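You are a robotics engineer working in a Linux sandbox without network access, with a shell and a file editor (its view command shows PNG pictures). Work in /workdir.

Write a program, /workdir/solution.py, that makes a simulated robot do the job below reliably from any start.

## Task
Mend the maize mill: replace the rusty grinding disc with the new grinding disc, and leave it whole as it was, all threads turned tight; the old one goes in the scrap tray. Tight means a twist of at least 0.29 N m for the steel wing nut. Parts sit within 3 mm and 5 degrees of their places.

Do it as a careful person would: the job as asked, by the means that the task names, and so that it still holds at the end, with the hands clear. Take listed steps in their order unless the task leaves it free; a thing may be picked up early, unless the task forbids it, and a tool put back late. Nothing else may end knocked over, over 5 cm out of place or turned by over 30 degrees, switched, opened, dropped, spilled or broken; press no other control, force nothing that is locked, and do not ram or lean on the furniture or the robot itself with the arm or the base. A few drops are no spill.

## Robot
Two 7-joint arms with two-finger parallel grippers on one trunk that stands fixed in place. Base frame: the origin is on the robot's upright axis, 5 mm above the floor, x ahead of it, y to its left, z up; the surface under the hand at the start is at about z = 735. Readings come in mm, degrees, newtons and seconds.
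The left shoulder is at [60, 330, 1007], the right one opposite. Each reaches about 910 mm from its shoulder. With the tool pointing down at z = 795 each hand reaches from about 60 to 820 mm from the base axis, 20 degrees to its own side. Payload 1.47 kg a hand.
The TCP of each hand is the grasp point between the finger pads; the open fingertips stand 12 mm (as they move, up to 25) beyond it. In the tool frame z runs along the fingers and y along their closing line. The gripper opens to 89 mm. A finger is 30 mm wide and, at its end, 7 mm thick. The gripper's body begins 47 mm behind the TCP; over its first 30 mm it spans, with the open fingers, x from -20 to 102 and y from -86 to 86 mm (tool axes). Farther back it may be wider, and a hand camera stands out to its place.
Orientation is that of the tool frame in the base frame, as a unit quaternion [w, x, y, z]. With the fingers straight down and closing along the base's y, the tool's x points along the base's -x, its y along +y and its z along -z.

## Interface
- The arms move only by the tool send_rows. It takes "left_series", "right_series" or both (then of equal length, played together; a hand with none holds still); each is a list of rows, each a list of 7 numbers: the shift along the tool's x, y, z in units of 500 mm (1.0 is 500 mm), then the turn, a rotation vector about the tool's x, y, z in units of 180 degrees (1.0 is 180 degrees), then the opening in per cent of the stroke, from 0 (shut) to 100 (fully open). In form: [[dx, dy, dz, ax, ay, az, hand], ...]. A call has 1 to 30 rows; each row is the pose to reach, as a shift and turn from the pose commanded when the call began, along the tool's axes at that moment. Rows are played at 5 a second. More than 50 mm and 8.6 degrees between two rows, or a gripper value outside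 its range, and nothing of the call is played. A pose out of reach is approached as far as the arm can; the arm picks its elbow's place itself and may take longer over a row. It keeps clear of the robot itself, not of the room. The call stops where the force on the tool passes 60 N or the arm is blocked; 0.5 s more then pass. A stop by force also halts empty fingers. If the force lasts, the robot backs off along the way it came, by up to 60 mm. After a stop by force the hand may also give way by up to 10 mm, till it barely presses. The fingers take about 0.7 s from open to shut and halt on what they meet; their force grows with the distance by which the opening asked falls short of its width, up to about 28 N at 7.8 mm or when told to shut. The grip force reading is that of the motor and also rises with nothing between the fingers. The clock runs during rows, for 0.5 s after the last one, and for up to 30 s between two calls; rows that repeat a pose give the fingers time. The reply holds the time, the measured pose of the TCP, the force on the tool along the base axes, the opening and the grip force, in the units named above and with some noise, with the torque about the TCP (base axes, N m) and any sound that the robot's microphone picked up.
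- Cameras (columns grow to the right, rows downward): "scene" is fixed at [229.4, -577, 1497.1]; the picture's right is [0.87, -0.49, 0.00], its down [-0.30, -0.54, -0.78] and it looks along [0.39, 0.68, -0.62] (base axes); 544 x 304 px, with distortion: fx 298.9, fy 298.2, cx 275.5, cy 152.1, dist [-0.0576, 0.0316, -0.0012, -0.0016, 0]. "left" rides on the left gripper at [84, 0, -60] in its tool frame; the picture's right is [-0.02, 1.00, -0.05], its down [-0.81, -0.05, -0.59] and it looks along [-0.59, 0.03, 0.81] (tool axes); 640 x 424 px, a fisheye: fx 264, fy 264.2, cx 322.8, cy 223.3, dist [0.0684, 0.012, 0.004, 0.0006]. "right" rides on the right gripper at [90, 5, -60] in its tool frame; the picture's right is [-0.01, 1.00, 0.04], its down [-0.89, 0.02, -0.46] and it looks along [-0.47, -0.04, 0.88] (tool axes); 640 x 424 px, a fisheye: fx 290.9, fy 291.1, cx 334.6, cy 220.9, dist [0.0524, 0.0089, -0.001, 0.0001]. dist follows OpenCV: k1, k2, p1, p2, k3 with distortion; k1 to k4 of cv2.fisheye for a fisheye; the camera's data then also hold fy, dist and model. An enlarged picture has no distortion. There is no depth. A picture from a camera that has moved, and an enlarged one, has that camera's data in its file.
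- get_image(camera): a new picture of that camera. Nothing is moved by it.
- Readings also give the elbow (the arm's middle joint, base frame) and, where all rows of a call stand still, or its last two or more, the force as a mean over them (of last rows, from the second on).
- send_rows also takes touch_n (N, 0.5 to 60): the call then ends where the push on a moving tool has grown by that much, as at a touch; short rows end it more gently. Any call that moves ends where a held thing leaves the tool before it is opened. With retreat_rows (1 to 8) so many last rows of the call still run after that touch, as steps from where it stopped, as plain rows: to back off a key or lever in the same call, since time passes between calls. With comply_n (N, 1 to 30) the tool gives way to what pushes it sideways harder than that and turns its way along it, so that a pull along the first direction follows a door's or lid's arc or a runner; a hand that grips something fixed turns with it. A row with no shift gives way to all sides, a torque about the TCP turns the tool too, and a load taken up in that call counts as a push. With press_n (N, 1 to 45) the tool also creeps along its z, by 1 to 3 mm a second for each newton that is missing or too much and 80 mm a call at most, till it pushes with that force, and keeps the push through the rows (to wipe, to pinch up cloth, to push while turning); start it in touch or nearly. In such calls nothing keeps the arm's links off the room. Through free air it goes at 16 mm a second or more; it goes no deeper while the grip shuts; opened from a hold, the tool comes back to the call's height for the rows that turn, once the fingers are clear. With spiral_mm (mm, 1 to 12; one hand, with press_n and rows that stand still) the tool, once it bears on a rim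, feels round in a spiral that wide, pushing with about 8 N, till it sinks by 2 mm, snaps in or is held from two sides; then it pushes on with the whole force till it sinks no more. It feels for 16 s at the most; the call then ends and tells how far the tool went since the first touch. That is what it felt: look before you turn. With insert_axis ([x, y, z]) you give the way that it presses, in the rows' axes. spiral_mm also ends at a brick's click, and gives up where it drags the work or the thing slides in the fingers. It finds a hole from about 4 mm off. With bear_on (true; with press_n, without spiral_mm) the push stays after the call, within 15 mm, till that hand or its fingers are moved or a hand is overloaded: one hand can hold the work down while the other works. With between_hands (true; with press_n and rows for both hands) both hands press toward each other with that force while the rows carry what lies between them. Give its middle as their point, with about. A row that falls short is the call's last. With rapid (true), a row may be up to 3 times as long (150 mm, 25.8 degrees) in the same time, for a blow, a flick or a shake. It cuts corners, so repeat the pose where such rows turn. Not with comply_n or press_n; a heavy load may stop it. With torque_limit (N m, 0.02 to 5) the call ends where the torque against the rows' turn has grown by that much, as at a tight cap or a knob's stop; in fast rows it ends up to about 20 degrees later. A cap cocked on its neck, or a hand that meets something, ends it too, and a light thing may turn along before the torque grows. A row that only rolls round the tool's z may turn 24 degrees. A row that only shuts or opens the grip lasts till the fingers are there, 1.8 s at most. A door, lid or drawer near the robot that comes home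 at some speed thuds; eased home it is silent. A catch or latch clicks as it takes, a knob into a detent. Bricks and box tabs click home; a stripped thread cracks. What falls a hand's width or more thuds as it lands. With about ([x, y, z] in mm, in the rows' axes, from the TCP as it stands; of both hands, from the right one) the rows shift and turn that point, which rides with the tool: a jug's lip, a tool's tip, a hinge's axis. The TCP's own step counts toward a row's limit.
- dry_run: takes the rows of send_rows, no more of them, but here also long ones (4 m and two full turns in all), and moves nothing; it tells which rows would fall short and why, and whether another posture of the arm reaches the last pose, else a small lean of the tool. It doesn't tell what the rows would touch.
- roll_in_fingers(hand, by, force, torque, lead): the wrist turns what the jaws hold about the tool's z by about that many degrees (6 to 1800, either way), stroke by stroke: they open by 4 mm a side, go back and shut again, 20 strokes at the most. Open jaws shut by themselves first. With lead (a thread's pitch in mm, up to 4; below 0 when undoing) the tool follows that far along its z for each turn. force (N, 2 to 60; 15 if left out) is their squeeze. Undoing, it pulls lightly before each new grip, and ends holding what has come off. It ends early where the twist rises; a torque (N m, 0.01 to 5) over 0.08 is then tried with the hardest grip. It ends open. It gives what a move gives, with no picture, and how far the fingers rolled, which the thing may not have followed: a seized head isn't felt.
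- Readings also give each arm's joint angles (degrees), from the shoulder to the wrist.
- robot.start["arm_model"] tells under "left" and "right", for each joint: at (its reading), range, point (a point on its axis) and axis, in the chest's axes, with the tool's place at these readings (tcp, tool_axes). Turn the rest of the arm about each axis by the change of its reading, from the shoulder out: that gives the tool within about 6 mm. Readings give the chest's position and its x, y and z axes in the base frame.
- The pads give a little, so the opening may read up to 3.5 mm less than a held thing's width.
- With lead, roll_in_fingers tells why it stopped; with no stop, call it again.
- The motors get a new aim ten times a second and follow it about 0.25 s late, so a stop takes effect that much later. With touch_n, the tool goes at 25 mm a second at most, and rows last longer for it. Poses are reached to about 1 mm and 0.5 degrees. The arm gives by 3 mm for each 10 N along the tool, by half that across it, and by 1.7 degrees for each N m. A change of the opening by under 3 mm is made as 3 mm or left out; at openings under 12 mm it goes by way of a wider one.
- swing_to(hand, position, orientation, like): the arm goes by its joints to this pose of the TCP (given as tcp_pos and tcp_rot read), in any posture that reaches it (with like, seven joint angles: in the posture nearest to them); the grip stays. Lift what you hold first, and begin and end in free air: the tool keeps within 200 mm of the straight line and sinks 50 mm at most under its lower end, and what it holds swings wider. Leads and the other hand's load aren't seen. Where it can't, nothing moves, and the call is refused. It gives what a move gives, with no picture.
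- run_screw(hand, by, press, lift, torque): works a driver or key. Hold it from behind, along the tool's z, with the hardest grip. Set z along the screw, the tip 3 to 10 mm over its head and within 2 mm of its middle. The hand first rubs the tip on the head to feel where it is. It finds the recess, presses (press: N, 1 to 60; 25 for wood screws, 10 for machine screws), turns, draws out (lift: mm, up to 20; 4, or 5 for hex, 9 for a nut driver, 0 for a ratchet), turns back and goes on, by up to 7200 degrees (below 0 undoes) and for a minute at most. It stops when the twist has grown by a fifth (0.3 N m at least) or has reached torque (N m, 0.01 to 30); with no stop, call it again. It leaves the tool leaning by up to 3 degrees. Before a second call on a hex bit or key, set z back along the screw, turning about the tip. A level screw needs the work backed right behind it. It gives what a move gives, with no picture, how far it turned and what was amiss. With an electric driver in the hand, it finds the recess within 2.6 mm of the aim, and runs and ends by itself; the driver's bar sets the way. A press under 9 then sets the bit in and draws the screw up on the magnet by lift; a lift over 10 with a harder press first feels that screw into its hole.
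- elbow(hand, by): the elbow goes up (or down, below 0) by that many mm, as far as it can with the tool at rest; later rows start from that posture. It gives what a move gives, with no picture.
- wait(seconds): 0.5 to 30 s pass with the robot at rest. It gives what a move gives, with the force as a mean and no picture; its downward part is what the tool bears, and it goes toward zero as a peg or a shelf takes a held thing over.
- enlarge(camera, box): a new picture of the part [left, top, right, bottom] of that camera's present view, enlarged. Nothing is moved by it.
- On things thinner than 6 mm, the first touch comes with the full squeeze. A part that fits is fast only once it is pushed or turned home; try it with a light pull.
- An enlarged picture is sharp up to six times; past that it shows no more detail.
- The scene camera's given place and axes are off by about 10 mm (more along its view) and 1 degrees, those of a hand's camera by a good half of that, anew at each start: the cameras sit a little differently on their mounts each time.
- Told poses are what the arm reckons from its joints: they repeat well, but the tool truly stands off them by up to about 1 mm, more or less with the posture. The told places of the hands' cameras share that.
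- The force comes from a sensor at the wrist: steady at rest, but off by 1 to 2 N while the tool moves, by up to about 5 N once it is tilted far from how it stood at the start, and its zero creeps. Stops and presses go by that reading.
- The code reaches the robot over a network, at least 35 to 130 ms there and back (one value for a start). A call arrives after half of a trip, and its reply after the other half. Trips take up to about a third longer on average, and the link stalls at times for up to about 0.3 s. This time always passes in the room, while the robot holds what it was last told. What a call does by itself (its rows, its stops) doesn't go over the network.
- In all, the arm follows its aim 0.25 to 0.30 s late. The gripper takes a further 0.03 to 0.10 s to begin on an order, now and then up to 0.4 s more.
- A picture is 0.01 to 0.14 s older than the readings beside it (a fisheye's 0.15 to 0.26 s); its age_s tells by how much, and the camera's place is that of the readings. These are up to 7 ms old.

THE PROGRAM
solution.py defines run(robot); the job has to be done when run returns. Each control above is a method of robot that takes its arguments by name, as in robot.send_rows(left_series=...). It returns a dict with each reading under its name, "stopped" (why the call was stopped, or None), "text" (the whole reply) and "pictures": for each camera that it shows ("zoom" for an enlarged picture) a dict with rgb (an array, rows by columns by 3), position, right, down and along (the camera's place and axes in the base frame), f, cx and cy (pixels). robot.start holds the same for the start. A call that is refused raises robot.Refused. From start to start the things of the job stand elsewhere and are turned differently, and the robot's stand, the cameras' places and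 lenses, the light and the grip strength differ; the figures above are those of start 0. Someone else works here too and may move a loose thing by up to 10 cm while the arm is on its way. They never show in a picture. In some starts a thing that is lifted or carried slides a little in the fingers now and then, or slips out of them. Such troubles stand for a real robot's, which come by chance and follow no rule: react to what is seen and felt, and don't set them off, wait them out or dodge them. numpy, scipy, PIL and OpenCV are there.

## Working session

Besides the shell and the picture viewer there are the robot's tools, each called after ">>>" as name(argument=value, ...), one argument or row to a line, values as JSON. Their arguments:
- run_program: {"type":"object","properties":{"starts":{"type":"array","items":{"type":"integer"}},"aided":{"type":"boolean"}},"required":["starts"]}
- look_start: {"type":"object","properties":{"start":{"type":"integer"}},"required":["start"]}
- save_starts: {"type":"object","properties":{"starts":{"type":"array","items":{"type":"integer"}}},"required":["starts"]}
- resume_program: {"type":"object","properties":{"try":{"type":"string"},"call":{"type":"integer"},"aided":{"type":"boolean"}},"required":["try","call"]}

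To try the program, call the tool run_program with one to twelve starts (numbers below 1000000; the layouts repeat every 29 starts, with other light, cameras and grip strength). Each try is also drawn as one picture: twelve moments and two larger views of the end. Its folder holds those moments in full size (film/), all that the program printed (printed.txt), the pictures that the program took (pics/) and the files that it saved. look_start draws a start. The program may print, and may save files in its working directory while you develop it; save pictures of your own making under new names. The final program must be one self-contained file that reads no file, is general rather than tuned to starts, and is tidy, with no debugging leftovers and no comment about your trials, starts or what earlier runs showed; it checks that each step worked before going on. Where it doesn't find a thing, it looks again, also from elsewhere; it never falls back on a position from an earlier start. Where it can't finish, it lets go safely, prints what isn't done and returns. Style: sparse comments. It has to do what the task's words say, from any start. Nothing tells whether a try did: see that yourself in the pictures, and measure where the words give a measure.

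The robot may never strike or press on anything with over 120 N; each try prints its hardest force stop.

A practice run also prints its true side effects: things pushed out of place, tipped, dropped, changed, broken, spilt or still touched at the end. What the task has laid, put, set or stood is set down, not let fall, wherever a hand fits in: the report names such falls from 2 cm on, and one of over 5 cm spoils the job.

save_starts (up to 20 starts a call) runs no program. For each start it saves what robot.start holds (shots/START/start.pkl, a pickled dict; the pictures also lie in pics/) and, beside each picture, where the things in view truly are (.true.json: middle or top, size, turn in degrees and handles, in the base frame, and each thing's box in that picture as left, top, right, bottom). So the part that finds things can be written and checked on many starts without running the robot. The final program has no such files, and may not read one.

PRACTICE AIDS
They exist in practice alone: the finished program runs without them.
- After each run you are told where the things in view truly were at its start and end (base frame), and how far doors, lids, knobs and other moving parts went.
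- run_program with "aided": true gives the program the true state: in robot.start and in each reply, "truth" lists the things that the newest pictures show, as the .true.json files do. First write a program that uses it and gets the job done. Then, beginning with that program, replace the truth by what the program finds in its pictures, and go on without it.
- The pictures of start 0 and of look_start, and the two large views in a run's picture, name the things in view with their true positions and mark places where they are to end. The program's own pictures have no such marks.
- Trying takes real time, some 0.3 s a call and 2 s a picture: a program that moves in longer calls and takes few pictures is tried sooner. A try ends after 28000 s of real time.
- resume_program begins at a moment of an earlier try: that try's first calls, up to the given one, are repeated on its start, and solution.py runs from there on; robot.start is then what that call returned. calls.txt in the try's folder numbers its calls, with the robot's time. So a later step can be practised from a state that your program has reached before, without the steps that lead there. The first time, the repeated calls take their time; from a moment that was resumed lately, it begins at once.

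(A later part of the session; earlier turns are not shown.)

```bash
cd /workdir && cat src/i_job.py
```

```text
# ---------------------------------------------------------------- the job

class Job(Bench):
    TIGHT = .45

    def find_everything(self):
        views = self.survey()
        mill = self.mill
        self.nuts = [Part(name + ' wing nut', WING_NUT, mill, (x, 0, NUT_SEAT))
                     for name, x in (('near', -STUD_X), ('far', STUD_X))]
        self.bridge = Part('bridge', CROSS_BAR, mill, BRIDGE_SEAT * UP)
        self.cup = Part('brass cup', THRUST_CUP, mill, CUP_SEAT * UP)
        self.old, self.new = (Part(name + ' disc', GRINDING_DISC, mill, DISC_SEAT * UP) for name in ('rusty', 'new'))
        self.parts = [*self.nuts, self.bridge, self.cup, self.old, self.new]
        self.new.place = 'lost'
        for reach, side, turn in ((620, 120, 50), (480, 300, -50), (640, 380, 110)):
            self.tray = find_tray(views, self.table, range(128, 166, 4))
            table_map = TableMap(views, self.table)
            if self.tray and self.find_new_disc(table_map):
                return self.map_clutter(table_map)
            self.retire(self.left)
            for hand in (self.right, self.left):
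                views += self.overview(hand, (reach, side * hand.sign, turn))
                self.retire(hand)
        raise Trouble(f'the {"new disc" if self.tray else "scrap tray"} was not found')

    def find_new_disc(self, table_map):
        guesses = [self.new.guess(upright([*p, self.table], 0), (10, 10)) for p in table_map.spots(4, 42, (52, 60), 8)]
        ranked = sorted((fit([g], table_map.views, (10, 6, 3)) for g in guesses), key=lambda g: -g.score)
        return any(self.identify(self.left, self.new, g.pose.p) for g in ranked[:3] if g.score > .2)

    # ---- picking up and setting down

    def choose_grip(self, hand, part, goals):
        """The handiest grip that also lets the part be put at one of the goals, with its opening and way out."""
        relief, loose = self.relief(part), part.place == 'table'
        holds = [(hold, yaw) for hold in part.holds[:None if loose else 1] for yaw in part.grip_yaws(hold)]
        pitches, best, least = sorted(range(-49, 50, 7), key=abs), None, np.inf
        for pitch, (hold, yaw), spare in product(pitches, holds, (18, 7) if loose else (18,)):
            grip, opening, away = part.grip(hold, yaw, pitch), hold.width + spare, 38 * UP
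            effort = hand.effort(grip, opening, relief) - 4 * spare
            effort += 200 * (hold != part.holds[0]) + 300 * part.setbacks(grip) * loose
            if effort < least and loose:
                outline, ways = grip(hand_outline(round(opening))), (away, -90 * grip.R[:, 2])
                hits = [relief.hits(outline, way) for way in ways]
                effort, away = effort + 500 * min(hits), ways[int(np.argmin(hits))]
            if effort < least:
                tool = part.pose.inv() * grip
                effort += min(hand.effort(g * tool, hold.width + 18, relief) + part.reluctance(g) for g in goals)
            if effort < least:
                best, least = (hold, yaw, pitch, opening, away), effort
        if best is None:
            raise Trouble(f'the {part.name} is out of reach')
        return best

    def choose_goal(self, hand, *choices):
        """The handiest pose for the held part, from the first of these lists that has one."""
        relief, tool = self.relief(), hand.in_hand.inv()
        for goals in choices:
            efforts = [hand.effort(g * tool, hand.width + 14, relief, 3) + hand.held.reluctance(g) for g in goals]
            if min(efforts) < np.inf:
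                return goals[int(np.argmin(efforts))]
        raise Trouble(f'the {hand.held.name} cannot be put in place as it is held')

    def take(self, hand, part, goals):
        for _ in range(3):
            expected, (hold, yaw, pitch, opening, away) = part.pose, self.choose_grip(hand, part, goals)
            self.travel(hand, part.grip(hold, yaw, pitch).shifted(away), opening)
            if not self.observe(hand, part):
                part.place = 'lost'
                raise Trouble(f'the {part.name} is not where it was')
            if np.linalg.norm(part.pose.p - expected.p) < 8 and abs(wrap(part.pose.yaw - expected.yaw)) < 10:
                break
        grip = part.grip(hold, yaw, pitch)
        hand.settle(grip.shifted(away), .8)
        if not hand.move(grip, step=5, hold=1, touch_n=5) and hand.pose.p[2] > grip.p[2] + 2:
            part.barred.append(grip)
            hand.move(grip.shifted(away))
            raise Trouble(f'the fingers met something on their way to the {part.name}')
        if abs(hand.jaws(0) - hold.width) > 2.5:
            hand.move(opening, grip.shifted(away), step=15)
            raise Trouble(f'the fingers missed the {part.name}')
        self.lift(hand, part, away)

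    def lift(self, hand, part, away=None):
        """Draw the gripped part clear of its place, pulling harder if it sits tight."""
        start, width = hand.pose, hand.width
        if part.place == 'mill':
            away = (part.guide_top + 10 - part.pose.p[2]) * UP
        clear = hand.aim.at_height(start.p[2]).shifted(away)
        for pull in (0,) if part.kind is WING_NUT else (0, 12, 24):
            hand.move(clear.raised(pull), step=6, hold=1)
            if hand.pose.p[2] > clear.p[2] - 4 or hand.width < width - 3:
                hand.held, hand.held_width, hand.in_hand, part.place = part, width, start.inv() * part.pose, 'hand'
                return hand.inspect(self.standing())
        hand.move(start, hand.width + 14, start.raised(38), step=10)
        raise Trouble(f'the {part.name} did not come free')

    def release(self, hand, pose, place):
        part, hand.held = hand.held, None
        part.pose, part.place, part.balks, part.barred = pose, place, 0, []
        hand.move(hand.width + 14, hand.aim.raised(38), step=15, hold=1)
        if not self.observe(hand, part):
            part.place = 'lost'
            raise Trouble(f'the {part.name} is not seen where it was put')

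    def set_down(self, hand, floor, *choices):
        part, goal = hand.held, self.choose_goal(hand, *choices)
        self.travel(hand, goal.raised(40) * hand.in_hand.inv())
        hand.inspect(self.standing())
        hand.settle(goal.raised(38) * hand.in_hand.inv(), 1.5)

        def finger_gap():
            return hand.pose(hand_outline(round(hand.width)))[:, 2].min() - floor

        def gap():
            return min(finger_gap(), part.guess(hand.pose * hand.in_hand).corners()[:, 2].min() - floor)

        if hand.move(hand.aim.raised(6 - gap()), step=5, touch_n=4):
            hand.move(hand.aim.raised(.5 - finger_gap()), step=2, touch_n=4)
        hand.check_hold()
        if gap() > 4 + 6 * part.balks and part.score > POOR_FIT:
            part.balks += 1
            paint(self.clutter, part.guess(goal).corners(), gap() * (floor == self.table))
            hand.move(hand.aim.raised(25), step=10)
            raise Trouble(f'the {part.name} did not come to rest where it should')
        self.release(hand, part.settled(hand.pose * hand.in_hand, floor), 'table')

    def parking(self, part, R=np.eye(3)):
        """For each of the best free spots, the poses in which the part may be put there."""
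        spots = self.free_spots(part.radius, [self.left, self.right] if part is self.old else None, 12)
        return [[part.laid(rot_z(yaw) @ R, spot + 5 * UP) for yaw in range(0, 360, 30)] for spot in spots]

    def park(self, hand):
        """Set the held part down: upright if that can be done, else on another face, else as it hangs."""
        part = hand.held
        hanging = Pose(R=DOWN) * hand.in_hand
        ways = np.eye(3), part.settled(hanging, self.table).R, hanging.R
        self.set_down(hand, self.table, *(goals for R in ways for goals in self.parking(part, R)))

    def stand_up(self, hand, part):
        """Lay a fallen part where there is room, take it there from aslant and set it down a quarter turn on."""
        if not part.holds:
            raise Trouble(f'the {part.name} lies upside down')
        relief = self.relief(part)

        def effort(place):
            return sum(hand.effort(grip_pose(place.p, self.table + 2, part.width, place.yaw + 180, pitch),
                                   part.width + 18, relief) for pitch in (-28, 0, 50))

        place = min((upright(spot, hand.bearing(spot) + a) for spot in self.free_spots(part.radius, count=20)
                     for a in (-120, -90, 90, 120)), key=effort)
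        level = rot_z(-part.pose.yaw) @ part.pose.R
        across = place.R @ rot_z(-90 if level[1, 2] > 0 else 90) @ level
        for R, height in ((across, 5), (rot(place.R @ (0, -78, 0)) @ across, 9)):
            goals = [part.laid(R, place.p + height * UP)]
            self.take(hand, part, goals)
            self.set_down(hand, self.table, goals)

    def make_ready(self, hand, part):
        """See to it that the hand is empty and the part is found and upright."""
        if hand.held:
            self.park(hand)
        if part.place == 'lost':
            self.search(hand, part)
        for _ in range(3):
            if part.fallen and not (part is self.old and self.in_tray(part)):
                self.stand_up(hand, part)

    # ---- taking apart

    def remove(self, part):
        hand = self.left
        self.make_ready(hand, part)
        if part.place == 'mill' and part.kind is WING_NUT:
            self.unscrew(hand, part)
        elif part.pose.p[2] > self.table + 2.5:
            self.take(hand, part, self.parking(part)[0])
        if hand.held:
            self.park(hand)

    def in_tray(self, part):
        room = self.tray.scale * TRAY_SIZE / 2 - part.radius + 4
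        return part.place == 'table' and np.abs(self.tray.pose.inv()(part.pose.p)[:2]).max() < room

    def scrap(self, part):
        hand = self.right
        self.retire(self.left)

        def goals():
            return [self.tray.pose * upright(TRAY_FLOOR * UP, a) for a in range(0, 360, 15)]

        self.make_ready(hand, part)
        if not self.in_tray(part):
            self.take(hand, part, goals())
            self.look_for_tray(hand)
            self.set_down(hand, self.table + TRAY_FLOOR, goals())
        self.look_for_tray(hand)
        if not self.in_tray(part):
            raise Trouble(f'the {part.name} is not in the scrap tray')
        self.retire(hand)

    # ---- putting together

    def aim_over_seat(self, hand, goal):
        """Line the held part up above its seat, seeing it and the mill in the same pictures."""
        part = hand.held
        above = goal.at_height(part.guide_top + 6)
        hand.inspect(self.standing())
        hand.settle(above * hand.in_hand.inv(), 1)
        views = [hand.inspect(self.standing()), hand.look()]
        layers = [(p.shape, self.mill.local(p.seat.p)[2]) for p in self.parts
                  if p.place == 'mill' and p not in self.nuts]
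        mill = fit([Item(stack_shape(*layers), self.mill.pose, self.mill.scale, (1.5, 1.5, .7, 0, 0, .5))],
                   views, (3, 2, 1.2), [part])
        hand.settle(mill.pose * self.mill.pose.inv() * above * hand.in_hand.inv(), .3)

    def insert(self, hand, depth):
        """Lower the held part over its pin or studs till its foot is at this height."""
        part = hand.held
        goal = self.choose_goal(hand, part.seats())
        self.travel(hand, goal.at_height(part.guide_top + 20) * hand.in_hand.inv())

        def missing():
            hand.check_hold()
            return (hand.pose * hand.in_hand).p[2] - depth

        for push in (10, 20, 35):
            self.aim_over_seat(hand, goal)
            for _ in range(3):
                hand.move(hand.aim.raised(-missing() - 4), step=3, touch_n=5)
                if missing() < 1.5:
                    return
                hand.move(hold=3, press_n=push, spiral_mm=3, insert_axis=[float(v) for v in -hand.aim.R[2]])
            hand.move(hand.aim.raised(part.guide_top + 15 - depth - missing()), step=6, hold=1)
        raise Trouble(f'the {part.name} did not go onto its seat')

    def seated(self, part):
        return part.place == 'mill' and np.linalg.norm(part.pose.p - part.seat.p) < 2.5

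    def install(self, part):
        hand = self.left
        self.make_ready(hand, part)
        if not self.seated(part):
            self.take(hand, part, part.seats())
            self.insert(hand, part.seat.p[2])
            self.release(hand, part.seat, 'mill')
        if not self.seated(part):
            raise Trouble(f'the {part.name} does not sit right')

    # ---- the wing nuts

    def reach_nut(self, hand, nut, plan):
        """See how the nut stands, plan a stroke for it and lower the open fingers around it."""
        turn = np.clip(hand.wrist_turn(hand.aim), -60, 60)
        self.travel(hand, hand.over(nut.pose.p + 70 * UP, turn), nut.width + 14)
        if not self.observe(hand, nut):
            nut.place = 'lost'
            raise Trouble(f'the {nut.name} is not seen on its stud')
        stroke = plan()
        self.travel(hand, stroke.at(0).raised(35))
        hand.settle(stroke.at(0).raised(18), .6)
        if not hand.move(stroke.at(0), step=5, hold=1, touch_n=5):
            hand.move(hand.aim.raised(30), step=15)
            raise Trouble(f'the fingers met something on their way to the {nut.name}')
        return stroke

    def leave_nut(self, hand, nut):
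        hand.move(nut.width + 14, hand.aim.raised(30), step=15)

    def run_nut(self, hand, nut, way):
        """Strokes on the wing tips for as long as the nut runs free; yields after each."""
        relief = self.relief(nut)
        window = min((0, -60, 60), key=lambda middle: abs(middle) / 3 + sum(
            relief.crowding(hand.body(hand.over(nut.pose.p + 30 * UP, middle + a), 56)) for a in range(-90, 91, 30)))
        stroke = self.reach_nut(hand, nut, lambda: Stroke.running(hand, nut, way, window))
        while stroke.shut() and stroke.turn(22.5, torque_limit=.14):
            yield
            stroke = Stroke.running(hand, nut, way, window)
            if not -2.5 < nut.pose.p[2] - nut.seat.p[2] < THREAD_LENGTH + 4 or not stroke.swing_back():
                break
        self.leave_nut(hand, nut)

    def unscrew(self, hand, nut):
        stroke = self.reach_nut(hand, nut, lambda: Stroke.strong(hand, nut, 60, self.relief(nut)))
        if stroke.shut():
            stroke.turn(5)
        self.leave_nut(hand, nut)
        for _ in self.run_nut(hand, nut, 1):
            if nut.pose.p[2] > nut.seat.p[2] + .75 * THREAD_LENGTH:
                rest, height = hand.aim, hand.pose.p[2]
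                hand.move(rest.at_height(height + 5), hold=3)
                if hand.pose.p[2] > height + 3:
                    nut.pose = nut.pose.raised(hand.pose.p[2] - height)
                    return self.lift(hand, nut)
                hand.move(rest)
        raise Trouble(f'the {nut.name} did not come off')

    def screw_on(self, nut):
        hand = self.left
        self.make_ready(hand, nut)
        thread_top = nut.seat.p[2] + THREAD_LENGTH * nut.scale
        if nut.place != 'mill' or nut.pose.p[2] > thread_top + 2.5:
            self.take(hand, nut, nut.seats())
            self.insert(hand, thread_top)
            held = hand.pose * hand.in_hand
            self.release(hand, upright(held.p, held.yaw), 'mill')
        for _ in self.run_nut(hand, nut, -1):
            pass
        self.tighten(nut)

    def tighten(self, nut):
        hand = self.left
        for _ in range(4):
            stroke = self.reach_nut(hand, nut, lambda: Stroke.strong(hand, nut, -70, self.relief(nut)))
            if nut.pose.p[2] > nut.seat.p[2] + 2.5:
                break
            hand.move(hold=3)
            zero, twist = stroke.twist(), 0
            if stroke.shut() and not stroke.turn(3, torque_limit=.22):
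                for angle in np.arange(stroke.angle(), stroke.sweep - 10, -1.5):
                    hand.move(stroke.at(angle), hold=2)
                    twist = stroke.twist() - zero
                    if twist > self.TIGHT:
                        break
            self.leave_nut(hand, nut)
            if twist > self.TIGHT:
                return print(f'The {nut.name} is tight at {twist:.2f} N m.')
        self.leave_nut(hand, nut)
        raise Trouble(f'the {nut.name} did not get tight')

    # ---- the whole

    def attempt(self, step, *args):
        for tries_left in reversed(range(8)):
            try:
                return step(*args)
            except Trouble as trouble:
                if not tries_left:
                    raise
                print(f'Trying again: {trouble}.')

    def steps(self):
        return [*((f'take off the {p.name}', self.remove, p) for p in (*self.nuts, self.bridge, self.cup, self.old)),
                (f'put the {self.old.name} in the scrap tray', self.scrap, self.old),
                *((f'put on the {p.name}', self.install, p) for p in (self.new, self.cup, self.bridge)),
                *((f'screw on the {p.name}', self.screw_on, p) for p in self.nuts),
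                (f'go over the {self.nuts[0].name} again', self.tighten, self.nuts[0])]

    def withdraw(self, hand):
        if hand.held:
            self.park(hand)
        if not hand.opening:
            hand.jaws(hand.width + 14)
        self.retire(hand)

    def mend(self):
        """Do the job; gives what is left undone."""
        undone = ['replace the disc']
        try:
            self.attempt(self.find_everything)
            steps = self.steps()
            undone = [name for name, _, _ in steps]
            for name, step, part in steps:
                self.attempt(step, part)
                undone.remove(name)
        except Exception as trouble:
            print(f'Giving up: {trouble}.')
        return undone


def run(robot):
    job = Job(robot)
    undone = job.mend()
    for hand in (job.left, job.right):
        try:
            job.attempt(job.withdraw, hand)
        except (Trouble, robot.Refused):
            undone.append(f'take the {hand.side} hand away')
    print(f'Not done: {"; ".join(undone)}.' if undone else 'The mill is mended.')
```

```bash
cd /workdir && cat src/d_models.py src/e_table.py; cat dev/slip.py dev/build.sh
```

```text
# ---------------------------------------------------------------- the parts

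STUD_X, STUD_TOP, PIN_TOP = 68., 176.8, 142.8
DISC_SEAT, CUP_SEAT, BRIDGE_SEAT, NUT_SEAT = 111.85, 133.85, 140., 162.
PITCH, THREAD_LENGTH = 1.25, 8.8
MILL_TOP, TRAY_SIZE, TRAY_FLOOR, TRAY_RIM = 196.3, 150., 4., 34.


def finger_shape():
    s = Shape(1.5)
    s.line((-15, .13, -4), (-15, .13, -32))
    s.line((-11, .13, -.6), (11, .13, -.6))
    s.line((16, 7.03, -4), (16, 7.03, -12))
    s.line((8, 14, -14), (8, 14, -34))
    s.spacing = .4
    s.line((14.8, 2.7, -.65), (14.8, 6.3, -.65))
    s.box((-15, 15), (.3, 6.8), (-45, -1), False)
    s.box((-7.5, 7.5), (6, 13.5), (-70, -12), False)
    return s


def mill_shape():
    s = Shape()
    s.cone(44.95, 106.9, 44.95, 111.75)
    s.cone(48, 99.9, 48, 106.9)
    for side in (-1, 1):
        s.box((side * 40, side * 79.3), (-11.4, 11.4), (96, 103.6))
        s.cone(9.35, 103.6, 9.35, BRIDGE_SEAT, side * STUD_X)
        s.cone(3.95, BRIDGE_SEAT, 3.95, 175.5, side * STUD_X)
        s.circle(3, STUD_TOP, side * STUD_X)
    s.box((-7, 7), (-7, 7), (111.75, 130.1))
    s.cone(4.8, 130.1, 4.8, 141)
    s.circle(3.6, PIN_TOP)
    return s


def base_shape():
    """The mill's barrel, and boxes round the board, the cradle's two blocks, the column, hopper neck and clamp."""
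    s = Shape()
    s.cone(30, 44, 30, 100)
    for box in (((-56, 56), (-180, 84), (0, 16)), ((-49, 49), (-30, 30), (16, 44)), ((-26, 26), (-116, -94), (16, 46)),
                ((-12, 12), (-127, 0), (44, 68)), ((-22, 22), (30, 65), (33, 78)), ((-39, 34), (-175, -117), (49, 63))):
        s.box(*box, False)
    return s


def disc_shape():
    s = Shape(clarity=.92)
    s.cone(44.95, 0, 44.95, 5)
    s.cone(17, 6.5, 17, 22)
    for a in range(45, 360, 90):
        for y in (-1.7, 1.7):
            s.line(rot_z(a) @ (19, y, 7.8), rot_z(a) @ (40.5, y, 7.8))
    s.spacing = .6
    for z in (0, 22):
        s.loop([rot_z(a) @ (7.5, 7.5, z) for a in range(0, 360, 90)])
    return s


def cup_shape():
    s = Shape(1.)
    s.cone(11.93, 0, 11.93, 15.75)
    s.cone(11.93, 15.75, 6, 18.4, rims=(False, False))
    s.circle(11.93, 9.85)
    s.circle(5.4, 0)
    return s


def bridge_shape():
    s = Shape(clarity=.8)
    for side in (-1, 1):
        s.cone(11.88, 0, 11.88, 22, side * STUD_X)
        for z in (0, 22):
            s.circle(4.5, z, side * STUD_X)
        for z in (14.1, 20.8):
            s.line((-60, side * 10.83, z), (60, side * 10.83, z))
    s.box((-62, 62), (-10.83, 10.83), (14.1, 20.8), False)
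    s.cone(10.9, 22, 9, 29.2)
    s.cone(3.9, 29.2, 3.9, 40.8, rims=(False, False))
    s.box((-15.6, 15.6), (-2.85, 2.85), (40.8, 56.3))
    return s


def nut_shape():
    s = Shape(1.)
    s.cone(9.5, 0, 7.55, 11)
    for z in (0, 11):
        s.circle(4.4, z)
    wing = (8.5, .3), (20.6, 10.7), (19.9, 19.5), (13, 19.6), (6.9, 10.4)
    for side in (-1, 1):
        s.prism([(side * r, -1.83, z) for r, z in wing], vec(0, 3.66, 0))
    return s


def tray_shape():
    s, h = Shape(), TRAY_SIZE / 2
    for a in range(0, 360, 90):
        s.prism([rot_z(a) @ (x, y, 0) for x, y in ((h - 4, -h), (h, -h), (h, h), (h - 4, h))], TRAY_RIM * UP, False)
    s.box((-h, h), (-h, h), (0, TRAY_FLOOR - 1), False)
    return s


FINGER, MILL, BASE, DISC = finger_shape(), mill_shape(), base_shape(), disc_shape()
CUP, BRIDGE, NUT, TRAY = cup_shape(), bridge_shape(), nut_shape(), tray_shape()


def stack_shape(*layers):
    """The mill with parts on its axis, each given as (shape, height)."""
    s = Shape()
    for shape, z in ((MILL, 0),) + layers:
        s.edge(shape.points + z * UP, shape.tangents)
        s.cones += [(x, r0, z0 + z, r1, z1 + z) for x, r0, z0, r1, z1 in shape.cones]
        s.hulls += [corners + z * UP for corners in shape.hulls]
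        s.solids += [np.c_[p[:, :3], p[:, 3] - z * p[:, 2]] for p in shape.solids]
    return s


WHOLE_MILL = stack_shape((DISC, DISC_SEAT), (CUP, CUP_SEAT), (BRIDGE, BRIDGE_SEAT))


# ---------------------------------------------------------------- the table and what stands on it

CORNER, EXTENT = vec(200, -660), vec(800, 1440)
CELL, TALLEST, TABLE_GUESS = 4., 304, 738.
OFF_TABLE = 1.  # stands in height maps for the space before the front edge


def level_grid(cell, z):
    x, y = np.meshgrid(*(c + np.arange(0, e, cell) for c, e in zip(CORNER, EXTENT)), indexing='ij')
    return np.stack([x, y, np.full(x.shape, z)], -1)


def cells_of(points):
    cells = np.clip(np.round((points[..., :2] - CORNER) / CELL), 0, EXTENT / CELL - 1).astype(int)
    return cells[..., 0], cells[..., 1]


def table_pixels(view, table):
    """Mask of the pixels that show bare table: its usual colour, and free of edges."""
    spots = view.project(level_grid(16, table)[5:40, 12:70].reshape(-1, 3))
    spots = spots[view.inside(spots)]
    if len(spots) < 20:
        return np.zeros(view.rgb.shape[:2], np.float32)
    smooth = cv2.GaussianBlur(view.rgb.astype(np.float32), (0, 0), 1) + 5
    shares = smooth / smooth.sum(2, keepdims=True)
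    colours = sample(shares, spots)
    usual = np.median(colours, 0)
    for radius in (.1, .05, .03):
        weights = np.exp(-np.sum((colours - usual) ** 2, 1) / radius ** 2) + 1e-12
        usual = weights @ colours / weights.sum()
    off = np.linalg.norm(shares - usual, axis=2)
    slope = np.linalg.norm(np.gradient(np.dstack([np.log(smooth + 35), 7 * shares]), axis=(0, 1)), axis=(0, 3))
    labels, n = ndimage.label(ndimage.binary_opening((off < .04) & (slope < .04), iterations=2))
    index = np.arange(1, n + 1)
    good = (ndimage.mean(off, labels, index) < .035) & (np.bincount(labels.ravel())[1:] > 2500)
    return np.r_[False, good][labels].astype(np.float32)


def peaks(values, cell, apart, count):
    """Table positions of the highest local maxima of a map."""
    values, found = values.copy(), []
    for _ in range(count):
        i, j = np.unravel_index(values.argmax(), values.shape)
        if values[i, j] <= 0:
            break
        found.append(CORNER + cell * vec(i, j))
        cv2.circle(values, (int(j), int(i)), int(apart / cell), 0, -1)
    return found


def spot_response(image, inner, outer):
    """Mean within the inner radius less the mean in a ring around it (in cells)."""
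    n = int(outer[1]) + 1
    r = np.hypot(*np.mgrid[-n:n + 1, -n:n + 1])
    core, ring = r <= inner, (r >= outer[0]) & (r <= outer[1])
    return cv2.filter2D(image.astype(np.float32), -1, core / core.sum() - ring / ring.sum())


def redness(views, grid):
    """For each view, how much redder than the table it shows each point; masked where it doesn't show it."""
    maps = []
    for view in views:
        image = np.log(cv2.GaussianBlur(view.rgb.astype(np.float32), (0, 0), .8) + 12)
        eye, pixels = view.camera.p, view.project(grid)
        seen = view.inside(pixels) & (unit(eye - grid)[..., 2] > .5) & (grid[..., 0] > 250)
        for item in [*view.carried, *view.fingers()]:
            seen[seen] = ~item.hides(eye, grid[seen], -3)
        red = np.ma.array(sample(image[..., 0] - image[..., 1], pixels), mask=~seen)
        maps.append(red - np.ma.median(red))
    return np.ma.stack(maps)


def rusty_spots(views, z):
    """Places where the views agree on a reddish round of a disc's size at this height."""
    red = redness(views, level_grid(3, z))
    return peaks(spot_response(red.filled(0).sum(0) / np.maximum(red.count(0), 4), 14, (17, 21)), 3, 60, 5)


def find_tray(views, table, sizes, near=None):
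    """The red square frame that the views agree on, or None."""
    grid = level_grid(3, table)
    likely = (grid[..., 0] > 300) & (near is None or np.linalg.norm(grid - near, axis=2) < 160)
    red = redness(views, np.stack([grid + share * TRAY_RIM * UP for share in (.45, 1)])).min(1) > .2
    evidence = np.sign(np.ma.where(red, 1., -2.).filled(0).sum(0)).astype(np.float32)
    best = None
    for size in sizes:
        n = int(size / 3)
        cells = np.dstack([*np.mgrid[-n:n + 1, -n:n + 1], np.zeros((2 * n + 1,) * 2)]) * 3
        for yaw in range(0, 90, 5):
            r = np.abs(cells @ rot_z(yaw)).max(2) - size / 2
            frame, ring = np.clip(.5 - r / 3, 0, 1) * (r > -18), (r > 1.5) & (r < 15)
            response = cv2.filter2D(evidence, -1, frame / frame.sum() - ring / ring.sum()) * likely / 2
            at = np.unravel_index(response.argmax(), response.shape)
            if best is None or response[at] > best.score:
                best = Item(TRAY, upright(grid[at], yaw), size / TRAY_SIZE)
                best.score = float(response[at])
    return best if best.score > .55 else None


class TableMap:
    """What may be occupied above the table: all that no view shows against bare table."""

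    def __init__(self, views, table):
        self.table, self.views = table, views
        self.masks = [table_pixels(view, table) for view in views]

    def heights(self):
        grid = level_grid(CELL, self.table)
        footprint = ndimage.binary_opening(self.occupied(level_grid(CELL / 2, self.table + 4)), iterations=2)
        in_front = np.logical_and.accumulate(footprint[::2, ::2] | (grid[..., 0] < 250)) & (grid[..., 0] < 380)
        below = footprint[::2, ::2] & ~ndimage.binary_dilation(in_front, iterations=2)
        overhang = ndimage.binary_dilation(below, iterations=5)
        heights = OFF_TABLE * in_front.astype(np.float32)
        for z in range(4, TALLEST, 8):
            below[below] = self.occupied(grid[below] + z * UP)
            heights[below] = z + 4
            below = ndimage.binary_dilation(below) & overhang
        return heights

    def occupied(self, points):
        result = np.ones(points.shape[:-1], bool)
        for view, mask in zip(self.views, self.masks):
            if result.any():
                pixels = view.project(points[result])
                result[result] = ~(view.inside(pixels) & (sample(mask, pixels) > .5))
        return result

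    def spots(self, height, inner, outer, count):
        """Places where something of about this size stands free at this height."""
        response = spot_response(self.occupied(level_grid(2, self.table + height)), inner / 2, vec(*outer) / 2)
        return peaks(response - .3, 2, 2 * inner + 10, count)


def paint(heights, corners, value, grow=0):
    """Set a height map to a value under these points."""
    outline = cv2.convexHull(np.round(16 * (corners[:, 1::-1] - CORNER[::-1]) / CELL).astype(np.int32))
    cv2.fillConvexPoly(heights, outline, float(value), shift=4)
    if grow:
        cv2.polylines(heights, [outline], True, float(value), int(2 * grow / CELL), shift=4)


class Relief:
    """Heights of all that stands on the table, grown by several margins."""
    WEIGHTS = {4: 6., 12: 1.5, 20: .4, 28: .15}

    def __init__(self, table, clutter, items):
        self.table, self.clutter, self.items, self.grown = table, clutter, items, {}
        known = np.zeros_like(clutter)
        for corners in sorted((i.world(h) for i in items for h in i.shape.hulls), key=lambda c: c[:, 2].max()):
            paint(known, corners, corners[:, 2].max() - table)
        self.heights = np.maximum(clutter, known)
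        for margin in self.WEIGHTS:
            n = int(margin / CELL)
            grown = cv2.dilate(self.heights, (np.hypot(*np.mgrid[-n:n + 1, -n:n + 1]) < n + .5).astype(np.uint8))
            self.grown[margin] = table + np.where(grown > 0, grown + min(margin, 20), 0)

    def depths(self, points, margin):
        """How far each point lies under the grown relief."""
        return self.grown[margin][cells_of(points)] - points[..., 2]

    def crowding(self, points):
        return sum(w * np.clip(self.depths(points, m) / 10, 0, 2).sum() for m, w in self.WEIGHTS.items())

    def hits(self, points, shift):
        """How many of the points meet something if they make this shift and then go straight up."""
        paths = points + np.linspace(0, 1, 12)[:, None, None] * shift
        low = self.depths(paths, 4) > 7
        covered, near = low[-1].copy(), paths[low]
        in_clutter = self.table + self.clutter[cells_of(near)] > near[:, 2] + 3
        low[low] = np.any([in_clutter] + [item.contains(near, 2) for item in self.items], 0)
        return np.sum(low.any(0) | covered)

    def room(self, above=0):
        """Distance from each cell to the nearest thing higher than this."""
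        return CELL * ndimage.distance_transform_edt(np.pad(self.heights <= above, 1))[1:-1, 1:-1]


# ---- development: let carried parts fall at random
_run2 = run
class Clumsy:
    def __init__(s, r): s.r = r; s.start = r.start; s.Refused = r.Refused; s.rng = np.random.default_rng(int(r.start['pictures']['left']['rgb'].sum())); s.done = set()
    def __getattr__(s, k): return getattr(s.r, k)
    def send_rows(s, **kw):
        side = 'left' if 'left_series' in kw else 'right'; rows = kw[side + '_series']; hand = getattr(JOB[0], side)
        if hand.held and len(kw) == 1 and len(rows) >= 12 and ST.get('step') not in s.done:
            s.done.add(ST.get('step'))
            if s.rng.random() < .45:
                k = int(s.rng.integers(2, len(rows) - 1))
                rows = [r[:6] + [min(100, (hand.width + 22) / STROKE * 100) if i >= k else r[6]] for i, r in enumerate(rows[:k + 2])]
                o = dict(s.r.send_rows(**{side + '_series': rows})); o['stopped'] = 'the held thing left the tool'; log('DROP', hand.held.name, o[side + '_tcp_pos'])
                return o
        return s.r.send_rows(**kw)
_att3 = Job.attempt
def att3(self, step, *a): ST['step'] = ST['n']; ST['searches'] = 0; return _att3(self, step, *a)
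Job.attempt = att3
_search = Job.search
def search(self, hand, part):
    if ST['searches'] >= 2: raise Trouble('no more searching')
    try: return _search(self, hand, part)
    except Trouble: ST['searches'] += 1; raise
Job.search = search
def run(robot): _run2(Clumsy(robot))
#!/bin/bash
cd /workdir; cat src/[a-z]_*.py > solution.py
for f in "$@"; do cat dev/$f.py >> solution.py; done
python -m pyflakes solution.py 2>/dev/null || python -m py_compile solution.py; wc -l solution.py
```

```bash
cd /workdir && cat dev/G dev/L dev/F; cat dev/log.py; cat dev/off.py; for r in 143 144 150 151; do echo == $r; grep -n -E "Trying|Giving|DROP|Not done" runs/033_start$r/printed.txt | cut -c1-170; done
```

```text
#!/bin/bash
# run t0 t1 [pattern]
awk -v a=$2 -v b=$3 '$1>=a && $1<=b' /workdir/runs/$1/log.txt | grep -E "${4:-= (grip|seen|held)|TROUBLE|DROP|> (stand_up|park|search)|send . 1 }" | sed 's/np.float64//g; s/np.int64//g; s/\([0-9]\.[0-9]\)[0-9]\{3,\}/\1/g; s/  */ /g; s/ m \[[^]]*\] q \[[^]]*\]//; s/Hold(width=//; s/level=//; s/across=//; s/array//' | awk '{k=$0; sub(/^ *[0-9.]+ +[0-9]+ /,"",k); if (k!=p) print; p=k}' | cut -c1-${5:-160}
#!/bin/bash
# L run t0 t1 [width]
awk -v a=$2 -v b=$3 '$1>=a && $1<=b' /workdir/runs/$1/log.txt | grep -v ' pic ' | sed 's/  */ /g; s/, /,/g; s/\. send/./; s/the commanded pose.*//' | cut -c1-${4:-200}
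#!/bin/bash
grep -v ' pic ' /workdir/runs/$1/log.txt | grep -A1 --no-group-separator 'TROUBLE\|= seen\|> stand_up\|= grip\|= held\|left the tool\|NEWPLACE\|> identify' | awk '/> identify/{id=1;next} id&&/> travel/{print;id=0;next} /TROUBLE|= seen (True|False)|> stand_up|= grip|= held|left the tool|NEWPLACE/' | sed 's/  */ /g; s/, /,/g; s/f \[.*q \[/q [/; s/np.float64//; s/approached as far as the arm can//; s/\(seen False.*score [0-9.]*\).*/\1/' | uniq | awk -v a=$2 -v b=$3 '$1>=a && $1<=b' | cut -c1-170 | head -${4:-30}


# ---- development logging
import pickle, traceback, time, re
np.set_printoptions(suppress=True, precision=2, linewidth=250)
LOG = open('log.txt', 'w'); ST = dict(t=0., n=0, pic=0, depth=0, truth=None)
def log(*a): print('%6.1f %3d' % (ST['t'], ST['n']), ' ' * ST['depth'] + ' '.join(str(v) for v in a), file=LOG, flush=True)
def ps(p): return '%s y%.1f t%.1f' % (np.round(p.p, 1), p.yaw, p.tilt)
class Spy:
    def __init__(s, r): s.r = r; s.start = r.start; s.Refused = r.Refused
    def __getattr__(s, k):
        f = getattr(s.r, k)
        def g(**kw):
            try: o = f(**kw)
            except Exception as e: log('REFUSED', k, e); raise
            ST['n'] += 1; ST['t'] = o.get('time_s', ST['t'])
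            if o.get('truth'):
                ST['truth'] = o['truth']
                for t in o['truth']:
                    c = np.array(t.get('centre', t.get('top')), float); L = ST.setdefault('last', {}).setdefault(t['name'], [])
                    if not any(np.linalg.norm(c - q) < 10 for q in L):
                        hs = [h.held.name for j in JOB for h in (j.left, j.right) if h.held]
                        if L and not any(h.split()[-1] in t['name'] and ('disc' not in h or h.split()[0] in t['name']) for h in hs): log('NEWPLACE', t['name'], L[-1], '->', c, 'tilt', t.get('tilt'))
                        L.append(c)
            if k not in ('get_image', 'enlarge'):
                h = kw.get('hand') or ('left' if 'left_series' in kw else 'right')
                ex = [l for l in o['text'].split('\n') if not l.startswith(('left_', 'right_', 'chest', 'time', 'stops so'))]
                log('.', k[:4], h[0], len(kw.get(h + '_series', [])), {a: b for a, b in kw.items() if 'series' not in a and a not in ('hand', 'insert_axis')} or '', o[h + '_tcp_pos'], 'w', o[h + '_grip_width'], 'f', o[h + '_ft_force'], 'm', o[h + '_moment'], 'q', [int(q) for q in o[h + '_joint angles']], re.sub(r'\w+ joints allow[^]]*]', '', ' / '.join(ex))[:260])
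            return o
        return g
def traced(cls, name, after=None):
    f = getattr(cls, name)
    def g(self, *a, **k):
        log('>', name, *[getattr(v, 'name', None) or getattr(v, 'side', None) or (np.round(v.p, 1) if isinstance(v, Pose) else round(v, 1) if isinstance(v, (int, float)) else '') for v in a]); ST['depth'] += 1
        try: r = f(self, *a, **k)
        except Trouble as e: log('TROUBLE', e); raise
        finally: ST['depth'] -= 1
        if after: after(self, r, *a)
        return r
    setattr(cls, name, g)
def tru(part):
    key = {'near': 'nut', 'far': 'nut', 'brass': 'cup'}.get(part.name.split()[0], part.name.split()[0])
    c = [t for t in ST['truth'] or [] if key in t['name']]
    if not c: return ''
    t = min(c, key=lambda t: np.linalg.norm(t['centre'] - part.pose.p))
    return 'TRUE d %s y%s t%s' % (np.round(part.pose.p - [*t['centre'][:2], t['foot_top_z'][0]], 1), t['yaw'], t['tilt'])
_view = Hand.view
def view(self, picture):
    v = _view(self, picture); d = dict(picture); d['rgb'] = cv2.imencode('.jpg', v.rgb, [cv2.IMWRITE_JPEG_QUALITY, 95])[1]
    d.update(tool_p=v.tool.p, tool_R=v.tool.R, width=v.width, side=self.side, mount=self.mount.copy(), truth=ST['truth'], table=JOB[0].table,
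             items=[(getattr(i, 'name', 'mill'), i.pose.p, i.pose.R, i.scale) for i in [JOB[0].mill, *JOB[0].parts] if i], held=self.held and self.held.name)
    pickle.dump(d, open('v%03d.pkl' % ST['pic'], 'wb')); log('pic', ST['pic']); ST['pic'] += 1
    return v
Hand.view = view
def seen(job, r, hand, part, *a): log('= seen', r, part.name, 'score %.2f' % part.score, ps(part.pose), tru(part))
def held(hand, r, *a): p = hand.held; log('= held', p.name, 'score %.2f' % p.score, 'in_hand', hand.in_hand.p, 'axis', np.degrees(hand.in_hand.R[:2, 2]), 'yaw %.1f' % hand.in_hand.yaw, ps(p.pose), tru(p))
def found(job, r): log('= mill', ps(job.mill.pose), 's %.4f' % job.mill.scale, 'table %.1f' % job.table, 'mounts', job.left.mount, job.right.mount, 'tray', ps(job.tray.pose), 'new', ps(job.new.pose)); np.save('clutter.npy', job.clutter.astype(np.float16))
def inserted(job, r, hand, *a): p = hand.held; log('= inserted', p.name, 'off seat', (hand.pose * hand.in_hand).p - p.seat.p)
def aimed(job, r, hand, *a): p = hand.held; log('= aimed', p.name, 'off seat', (hand.pose * hand.in_hand).p - p.seat.p, ps(hand.pose * hand.in_hand))
traced(Hand, 'inspect', held)
for n, f in dict(observe=seen, search=seen, identify=seen, on_guide=seen, look_for_tray=lambda j, r, *a: log('= tray', ps(j.tray.pose), j.tray.score), find_everything=found, insert=inserted, aim_over_seat=aimed, choose_grip=lambda j, r, *a: log('= grip', r)).items(): traced(Job, n, f)
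for n in 'travel take set_down remove scrap install unscrew screw_on tighten feel_table park stand_up reach_nut'.split(): traced(Job, n)
traced(Arm, 'swing')
traced(Job, 'nooks', lambda j, r, *a: log('spots', r))
traced(Job, 'rate', lambda j, r, *a: len(r) == 5 and log('rated %.2f' % r[0].score, ps(r[0].pose)))
traced(Job, 'strangers', lambda j, r, *a: log('spots', r))
_tw = Stroke.twist
def tw(self): t = _tw(self); log('twist %.3f angle %.1f w %.1f' % (t, self.angle(), self.hand.width)); return t
Stroke.twist = tw
_att = Job.attempt
def att(self, step, *a):
    if not self.tray: return _att(self, step, *a)
    r = self.left.robot; self.left.robot = self.right.robot = None
    st = dict(table=self.table, clutter=self.clutter, mill=(self.mill.pose.p, self.mill.pose.R, self.mill.scale), tray=(self.tray.pose.p, self.tray.pose.R, self.tray.scale),
              parts=[(p.pose.p, p.pose.R, p.place) for p in self.parts], mounts=(self.left.mount, self.right.mount), start={k: v for k, v in r.start.items()} if not ST.get('saved') else None); ST['saved'] = 1
    st['start'] or ST['n'] != ST.get('sn') or st.clear(); ST['sn'] = ST['n']; st and pickle.dump(st, open('state%03d.pkl' % ST['n'], 'wb')); self.left.robot = self.right.robot = r
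    return _att(self, step, *a)
Job.attempt = att
JOB = []
_init = Job.__init__
def init(self, robot): JOB.append(self); _init(self, robot)
Job.__init__ = init
_att2 = Job.attempt
def att2(self, *a):
    try: return _att2(self, *a)
    except Trouble: raise
    except Exception: log(traceback.format_exc()); raise
Job.attempt = att2
_run = run
def run(robot):
    try: _run(Spy(robot))
    except Exception: log(traceback.format_exc()); print(traceback.format_exc()[-300:])
    log('END')
import sys,glob,pickle,types
sys.path.insert(0,'/workdir/dev')
from lib import *
ns=src(*'abcdefghi'); globals().update(ns)
def job_from(run,state=-1,pic=None):
    fs=sorted(glob.glob(f'/workdir/runs/{run}/state*.pkl')); s0=pickle.load(open(fs[0],'rb')); s=pickle.load(open(fs[state],'rb'))
    j=Job(types.SimpleNamespace(start=s0['start'],Refused=Exception))
    j.table,j.clutter=s['table'],s['clutter']; j.mill=mill=Item(MILL,Pose(*s['mill'][:2]),s['mill'][2]); j.base=Item(BASE,mill.pose,mill.scale); j.tray=Item(TRAY,Pose(*s['tray'][:2]),s['tray'][2])
    j.nuts=[Part(n+' wing nut',WING_NUT,mill,(x,0,NUT_SEAT)) for n,x in (('near',-STUD_X),('far',STUD_X))]
    j.bridge=Part('bridge',CROSS_BAR,mill,BRIDGE_SEAT*UP); j.cup=Part('brass cup',THRUST_CUP,mill,CUP_SEAT*UP)
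    j.old,j.new=(Part(n+' disc',GRINDING_DISC,mill,DISC_SEAT*UP) for n in('rusty','new'))
    j.parts=[*j.nuts,j.bridge,j.cup,j.old,j.new]
    for p,(a,R,pl) in zip(j.parts,s['parts']): p.pose,p.place=Pose(a,R),pl
    j.left.mount[:],j.right.mount[:]=s['mounts']
    if pic is not None:
        d=load(sorted(glob.glob(f'/workdir/runs/{run}/v*.pkl'))[pic])
        for p,it in zip(j.parts,d['items'][1:]): p.pose=Pose(it[1],it[2])
    return j
def view_of(run,k):
    d=load(f'/workdir/runs/{run}/v{k:03d}.pkl'); v=View(d,Pose(d['tool_p'],d['tool_R']),d['width'],d['mount']); v.d=d; return v
import json
def raw_pic(f):
    d=json.load(open(f[:-3]+'json')); d['rgb']=cv2.imread(f)[...,::-1]; return d
def raw_job(run):
    s=pickle.load(open(f'/workdir/shots/{run.split("start")[1]}/start.pkl','rb'))
    for c in ('left','right'): s['pictures'][c]=raw_pic(f'/workdir/runs/{run}/pics/000_{c}.png')
    return Job(types.SimpleNamespace(start=s,Refused=Exception))
def raw_view(hand,run,n,width=STROKE):
    f=glob.glob(f'/workdir/runs/{run}/pics/{n:03d}_*.png')[0]; d=json.load(open(f[:-3]+'json')); d['rgb']=cv2.imread(f)[...,::-1]
    hand.width=width; return hand.view(d)
== 143
1:Trying again: the far wing nut slipped out of the fingers.
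2:Trying again: the rusty disc slipped out of the fingers.
3:Trying again: the rusty disc was not found.
4:Trying again: the rusty disc was not found.
5:Trying again: no more searching.
6:Trying again: no more searching.
7:Trying again: no more searching.
8:Trying again: no more searching.
9:Giving up: no more searching.
10:Not done: take off the rusty disc; put the rusty disc in the scrap tray; put on the new disc; put on the brass cup; put on the bridge; screw on the near wing nut; scre
== 144
1:Trying again: the near wing nut slipped out of the fingers.
2:Trying again: the far wing nut slipped out of the fingers.
3:Trying again: the bridge slipped out of the fingers.
4:Trying again: the rusty disc slipped out of the fingers.
5:Trying again: the new disc slipped out of the fingers.
6:Trying again: the fingers missed the new disc.
7:Trying again: the fingers missed the new disc.
8:Trying again: the fingers missed the new disc.
9:Trying again: the fingers missed the new disc.
10:Trying again: the fingers missed the new disc.
11:Trying again: the fingers missed the new disc.
12:Giving up: the fingers missed the new disc.
13:Not done: put on the new disc; put on the brass cup; put on the bridge; screw on the near wing nut; screw on the far wing nut; go over the near wing nut again.
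== 150
1:Trying again: the far wing nut slipped out of the fingers.
2:Trying again: the rusty disc is not where it was.
3:Trying again: the new disc slipped out of the fingers.
4:Trying again: the new disc slipped out of the fingers.
5:Trying again: the brass cup slipped out of the fingers.
6:Trying again: the fingers met something on their way to the brass cup.
7:Trying again: the fingers met something on their way to the brass cup.
8:Trying again: the fingers met something on their way to the brass cup.
9:Trying again: the fingers met something on their way to the brass cup.
10:Trying again: the fingers met something on their way to the brass cup.
11:Trying again: the fingers met something on their way to the brass cup.
12:Giving up: the fingers met something on their way to the brass cup.
13:Not done: put on the brass cup; put on the bridge; screw on the near wing nut; screw on the far wing nut; go over the near wing nut again.
== 151
1:Trying again: the near wing nut slipped out of the fingers.
2:Trying again: the bridge slipped out of the fingers.
3:Trying again: the rusty disc slipped out of the fingers.
4:Trying again: the brass cup slipped out of the fingers.
5:Trying again: the bridge slipped out of the fingers.
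6:Trying again: the bridge is out of reach.
7:Trying again: the bridge is out of reach.
8:Trying again: the bridge is out of reach.
9:Trying again: the bridge is out of reach.
10:Trying again: the bridge is out of reach.
11:Trying again: the bridge is out of reach.
12:Giving up: the bridge is out of reach.
13:Not done: put on the bridge; screw on the near wing nut; screw on the far wing nut; go over the near wing nut again.
```

```bash
cd /workdir && grep -n "DROP new" runs/033_start144/log.txt; T=$(grep "DROP new" runs/033_start144/log.txt | awk '{print $1}'); dev/G 033_start144 $T 9999 | head -24; echo; grep -n "DROP rusty" runs/033_start143/log.txt;  T=$(grep "DROP rusty" runs/033_start143/log.txt | awk '{print $1}'); dev/G 033_start143 $T 9999 '= (grip|seen|held)|TROUBLE|DROP|> (stand_up|park|search|on_guide|identify)|NEWPL|rated' | head -24
```

```text
710: 834.4 396    DROP new disc [594.2, -46.0, 959.5]
 834.4 396 = held new disc score 0.86 in_hand [ 0.2 0.1 35.88] axis [ 1.09 -0.28] yaw 3.6 [ 473. -118.5 769.2] y-78.8 t0.8 TRUE d [-0. 0.5 -0.8] y-79.0 t0
 834.4 396 DROP new disc [594.2, -46.0, 959.5]
 840.2 397 TROUBLE the new disc slipped out of the fingers
 840.2 397 > search left new disc
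 843.7 400 = seen True new disc score 0.59 [626.2 -27.1 837. ] y-5.2 t1.3 TRUE d [172.2 -48.1 106. ] y168.0 t178
 843.7 400 = seen None new disc score 0.59 [626.2 -27.1 837. ] y-5.2 t1.3 TRUE d [172.2 -48.1 106. ] y168.0 t178
 843.7 400 = grip ((33.1), 11.5, None), (150), 0, (51.1), ([ 0., 0., 38.]))
 848.5 403 = seen True new disc score 0.59 [626.4 -27.3 836.6] y-6.5 t1.3 TRUE d [172.4 -48.3 105.6] y168.0 t178
 852.5 405 . send l 1 [626.6, -27.9, 872.0] w 18.0 f [-1.5, -0.6, 0.4] 
 854.3 406 TROUBLE the fingers missed the new disc
 854.3 406 = grip ((33.1), 11.5, None), (135), 0, (51.1), ([ 0., 0., 38.]))
 857.3 409 = seen True new disc score 0.57 [626.6 -27.5 836.7] y-7.7 t1.3 TRUE d [172.6 -48.5 105.7] y168.0 t178
 861.3 411 . send l 1 [626.2, -27.6, 872.2] w 19.2 f [-0.6, 0.7, 0.6] 
 863.1 412 TROUBLE the fingers missed the new disc
 863.1 412 = grip ((33.1), 11.5, None), (135), 0, (51.1), ([ 0., 0., 38.]))
 866.0 415 = seen True new disc score 0.57 [626.3 -27.5 836.7] y-7.7 t1.3 TRUE d [172.3 -48.5 105.7] y168.0 t178
 870.0 417 . send l 1 [625.9, -27.1, 872.3] w 19.2 f [-0.6, 0.2, 0.1] 
 871.8 418 TROUBLE the fingers missed the new disc
 871.8 418 = grip ((33.1), 11.5, None), (135), 0, (51.1), ([ 0., 0., 38.]))
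 874.6 421 = seen True new disc score 0.58 [626.3 -27.5 836.7] y-7.9 t1.3 TRUE d [172.3 -48.5 105.7] y168.0 t178
 878.6 423 . send l 1 [626.1, -27.7, 872.2] w 19.2 f [-1.7, -0.8, 0.1] 
 880.2 424 TROUBLE the fingers missed the new disc
 880.2 424 = grip ((33.1), 11.5, None), (135), 0, (51.1), ([ 0., 0., 38.]))
 883.1 427 = seen True new disc score 0.57 [626.3 -27.5 836.6] y-7.0 t1.3 TRUE d [172.3 -48.5 105.6] y168.0 t178

456: 548.4 277     DROP rusty disc [559.2, 70.2, 976.3]
 548.4 276 NEWPLACE rusty grinding disc [618. 75. 864.] -> [619. 76. 905.] tilt 0
 548.4 277 = held rusty disc score 0.82 in_hand [ 0.22 0.11 37.04] axis [ 0.49 -0.17] yaw 31.8 [618.8 74.8 894.5] y-1.7 t0.5 TRUE d [-0.2 -1.2 0.5] y-92.0 t0
 548.4 277 > park left
 548.4 277 DROP rusty disc [559.2, 70.2, 976.3]
 552.1 278 TROUBLE the rusty disc slipped out of the fingers
 552.1 278 > search left rusty disc
 552.1 278 > identify left rusty disc 
 558.0 281 rated 0.34 [567.2 89.6 854.8] y-43.5 t23.2
 558.0 281 = seen False rusty disc score 0.34 [559.4 70.3 939.3] y-14.6 t0.5 TRUE d [-58.6 -4.7 87.3] y-92.0 t0
 578.8 293 > identify left rusty disc 
 587.0 296 rated 0.13 [ 486.7 -126.6 751.5] y-61.1 t22.2
 587.0 296 = seen False rusty disc score 0.13 [559.4 70.3 939.3] y-14.6 t0.5 TRUE d [-58.6 -4.7 87.3] y-92.0 t0
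 587.0 296 > identify left rusty disc 
 593.2 299 rated 0.11 [ 565.6 -157.4 747.7] y-39.2 t4.9
 593.2 299 = seen False rusty disc score 0.11 [559.4 70.3 939.3] y-14.6 t0.5 TRUE d [-58.6 -4.7 87.3] y-92.0 t0
 593.2 299 > identify left rusty disc 
 599.5 302 rated 0.12 [ 587.9 -174.4 734.9] y-41.9 t0.0
 599.5 302 = seen False rusty disc score 0.12 [559.4 70.3 939.3] y-14.6 t0.5 TRUE d [-58.6 -4.7 87.3] y-92.0 t0
 599.5 302 > identify left rusty disc 
 607.6 305 rated 0.15 [449.6 358.4 767.1] y127.5 t20.8
 607.6 305 = seen False rusty disc score 0.15 [559.4 70.3 939.3] y-14.6 t0.5 TRUE d [-58.6 -4.7 87.3] y-92.0 t0
 607.6 305 > identify left rusty disc 
 613.7 308 rated 0.15 [378.1 358.2 767.1] y-137.6 t13.3
 613.7 308 = seen False rusty disc score 0.15 [559.4 70.3 939.3] y-14.6 t0.5 TRUE d [-58.6 -4.7 87.3] y-92.0 t0
```

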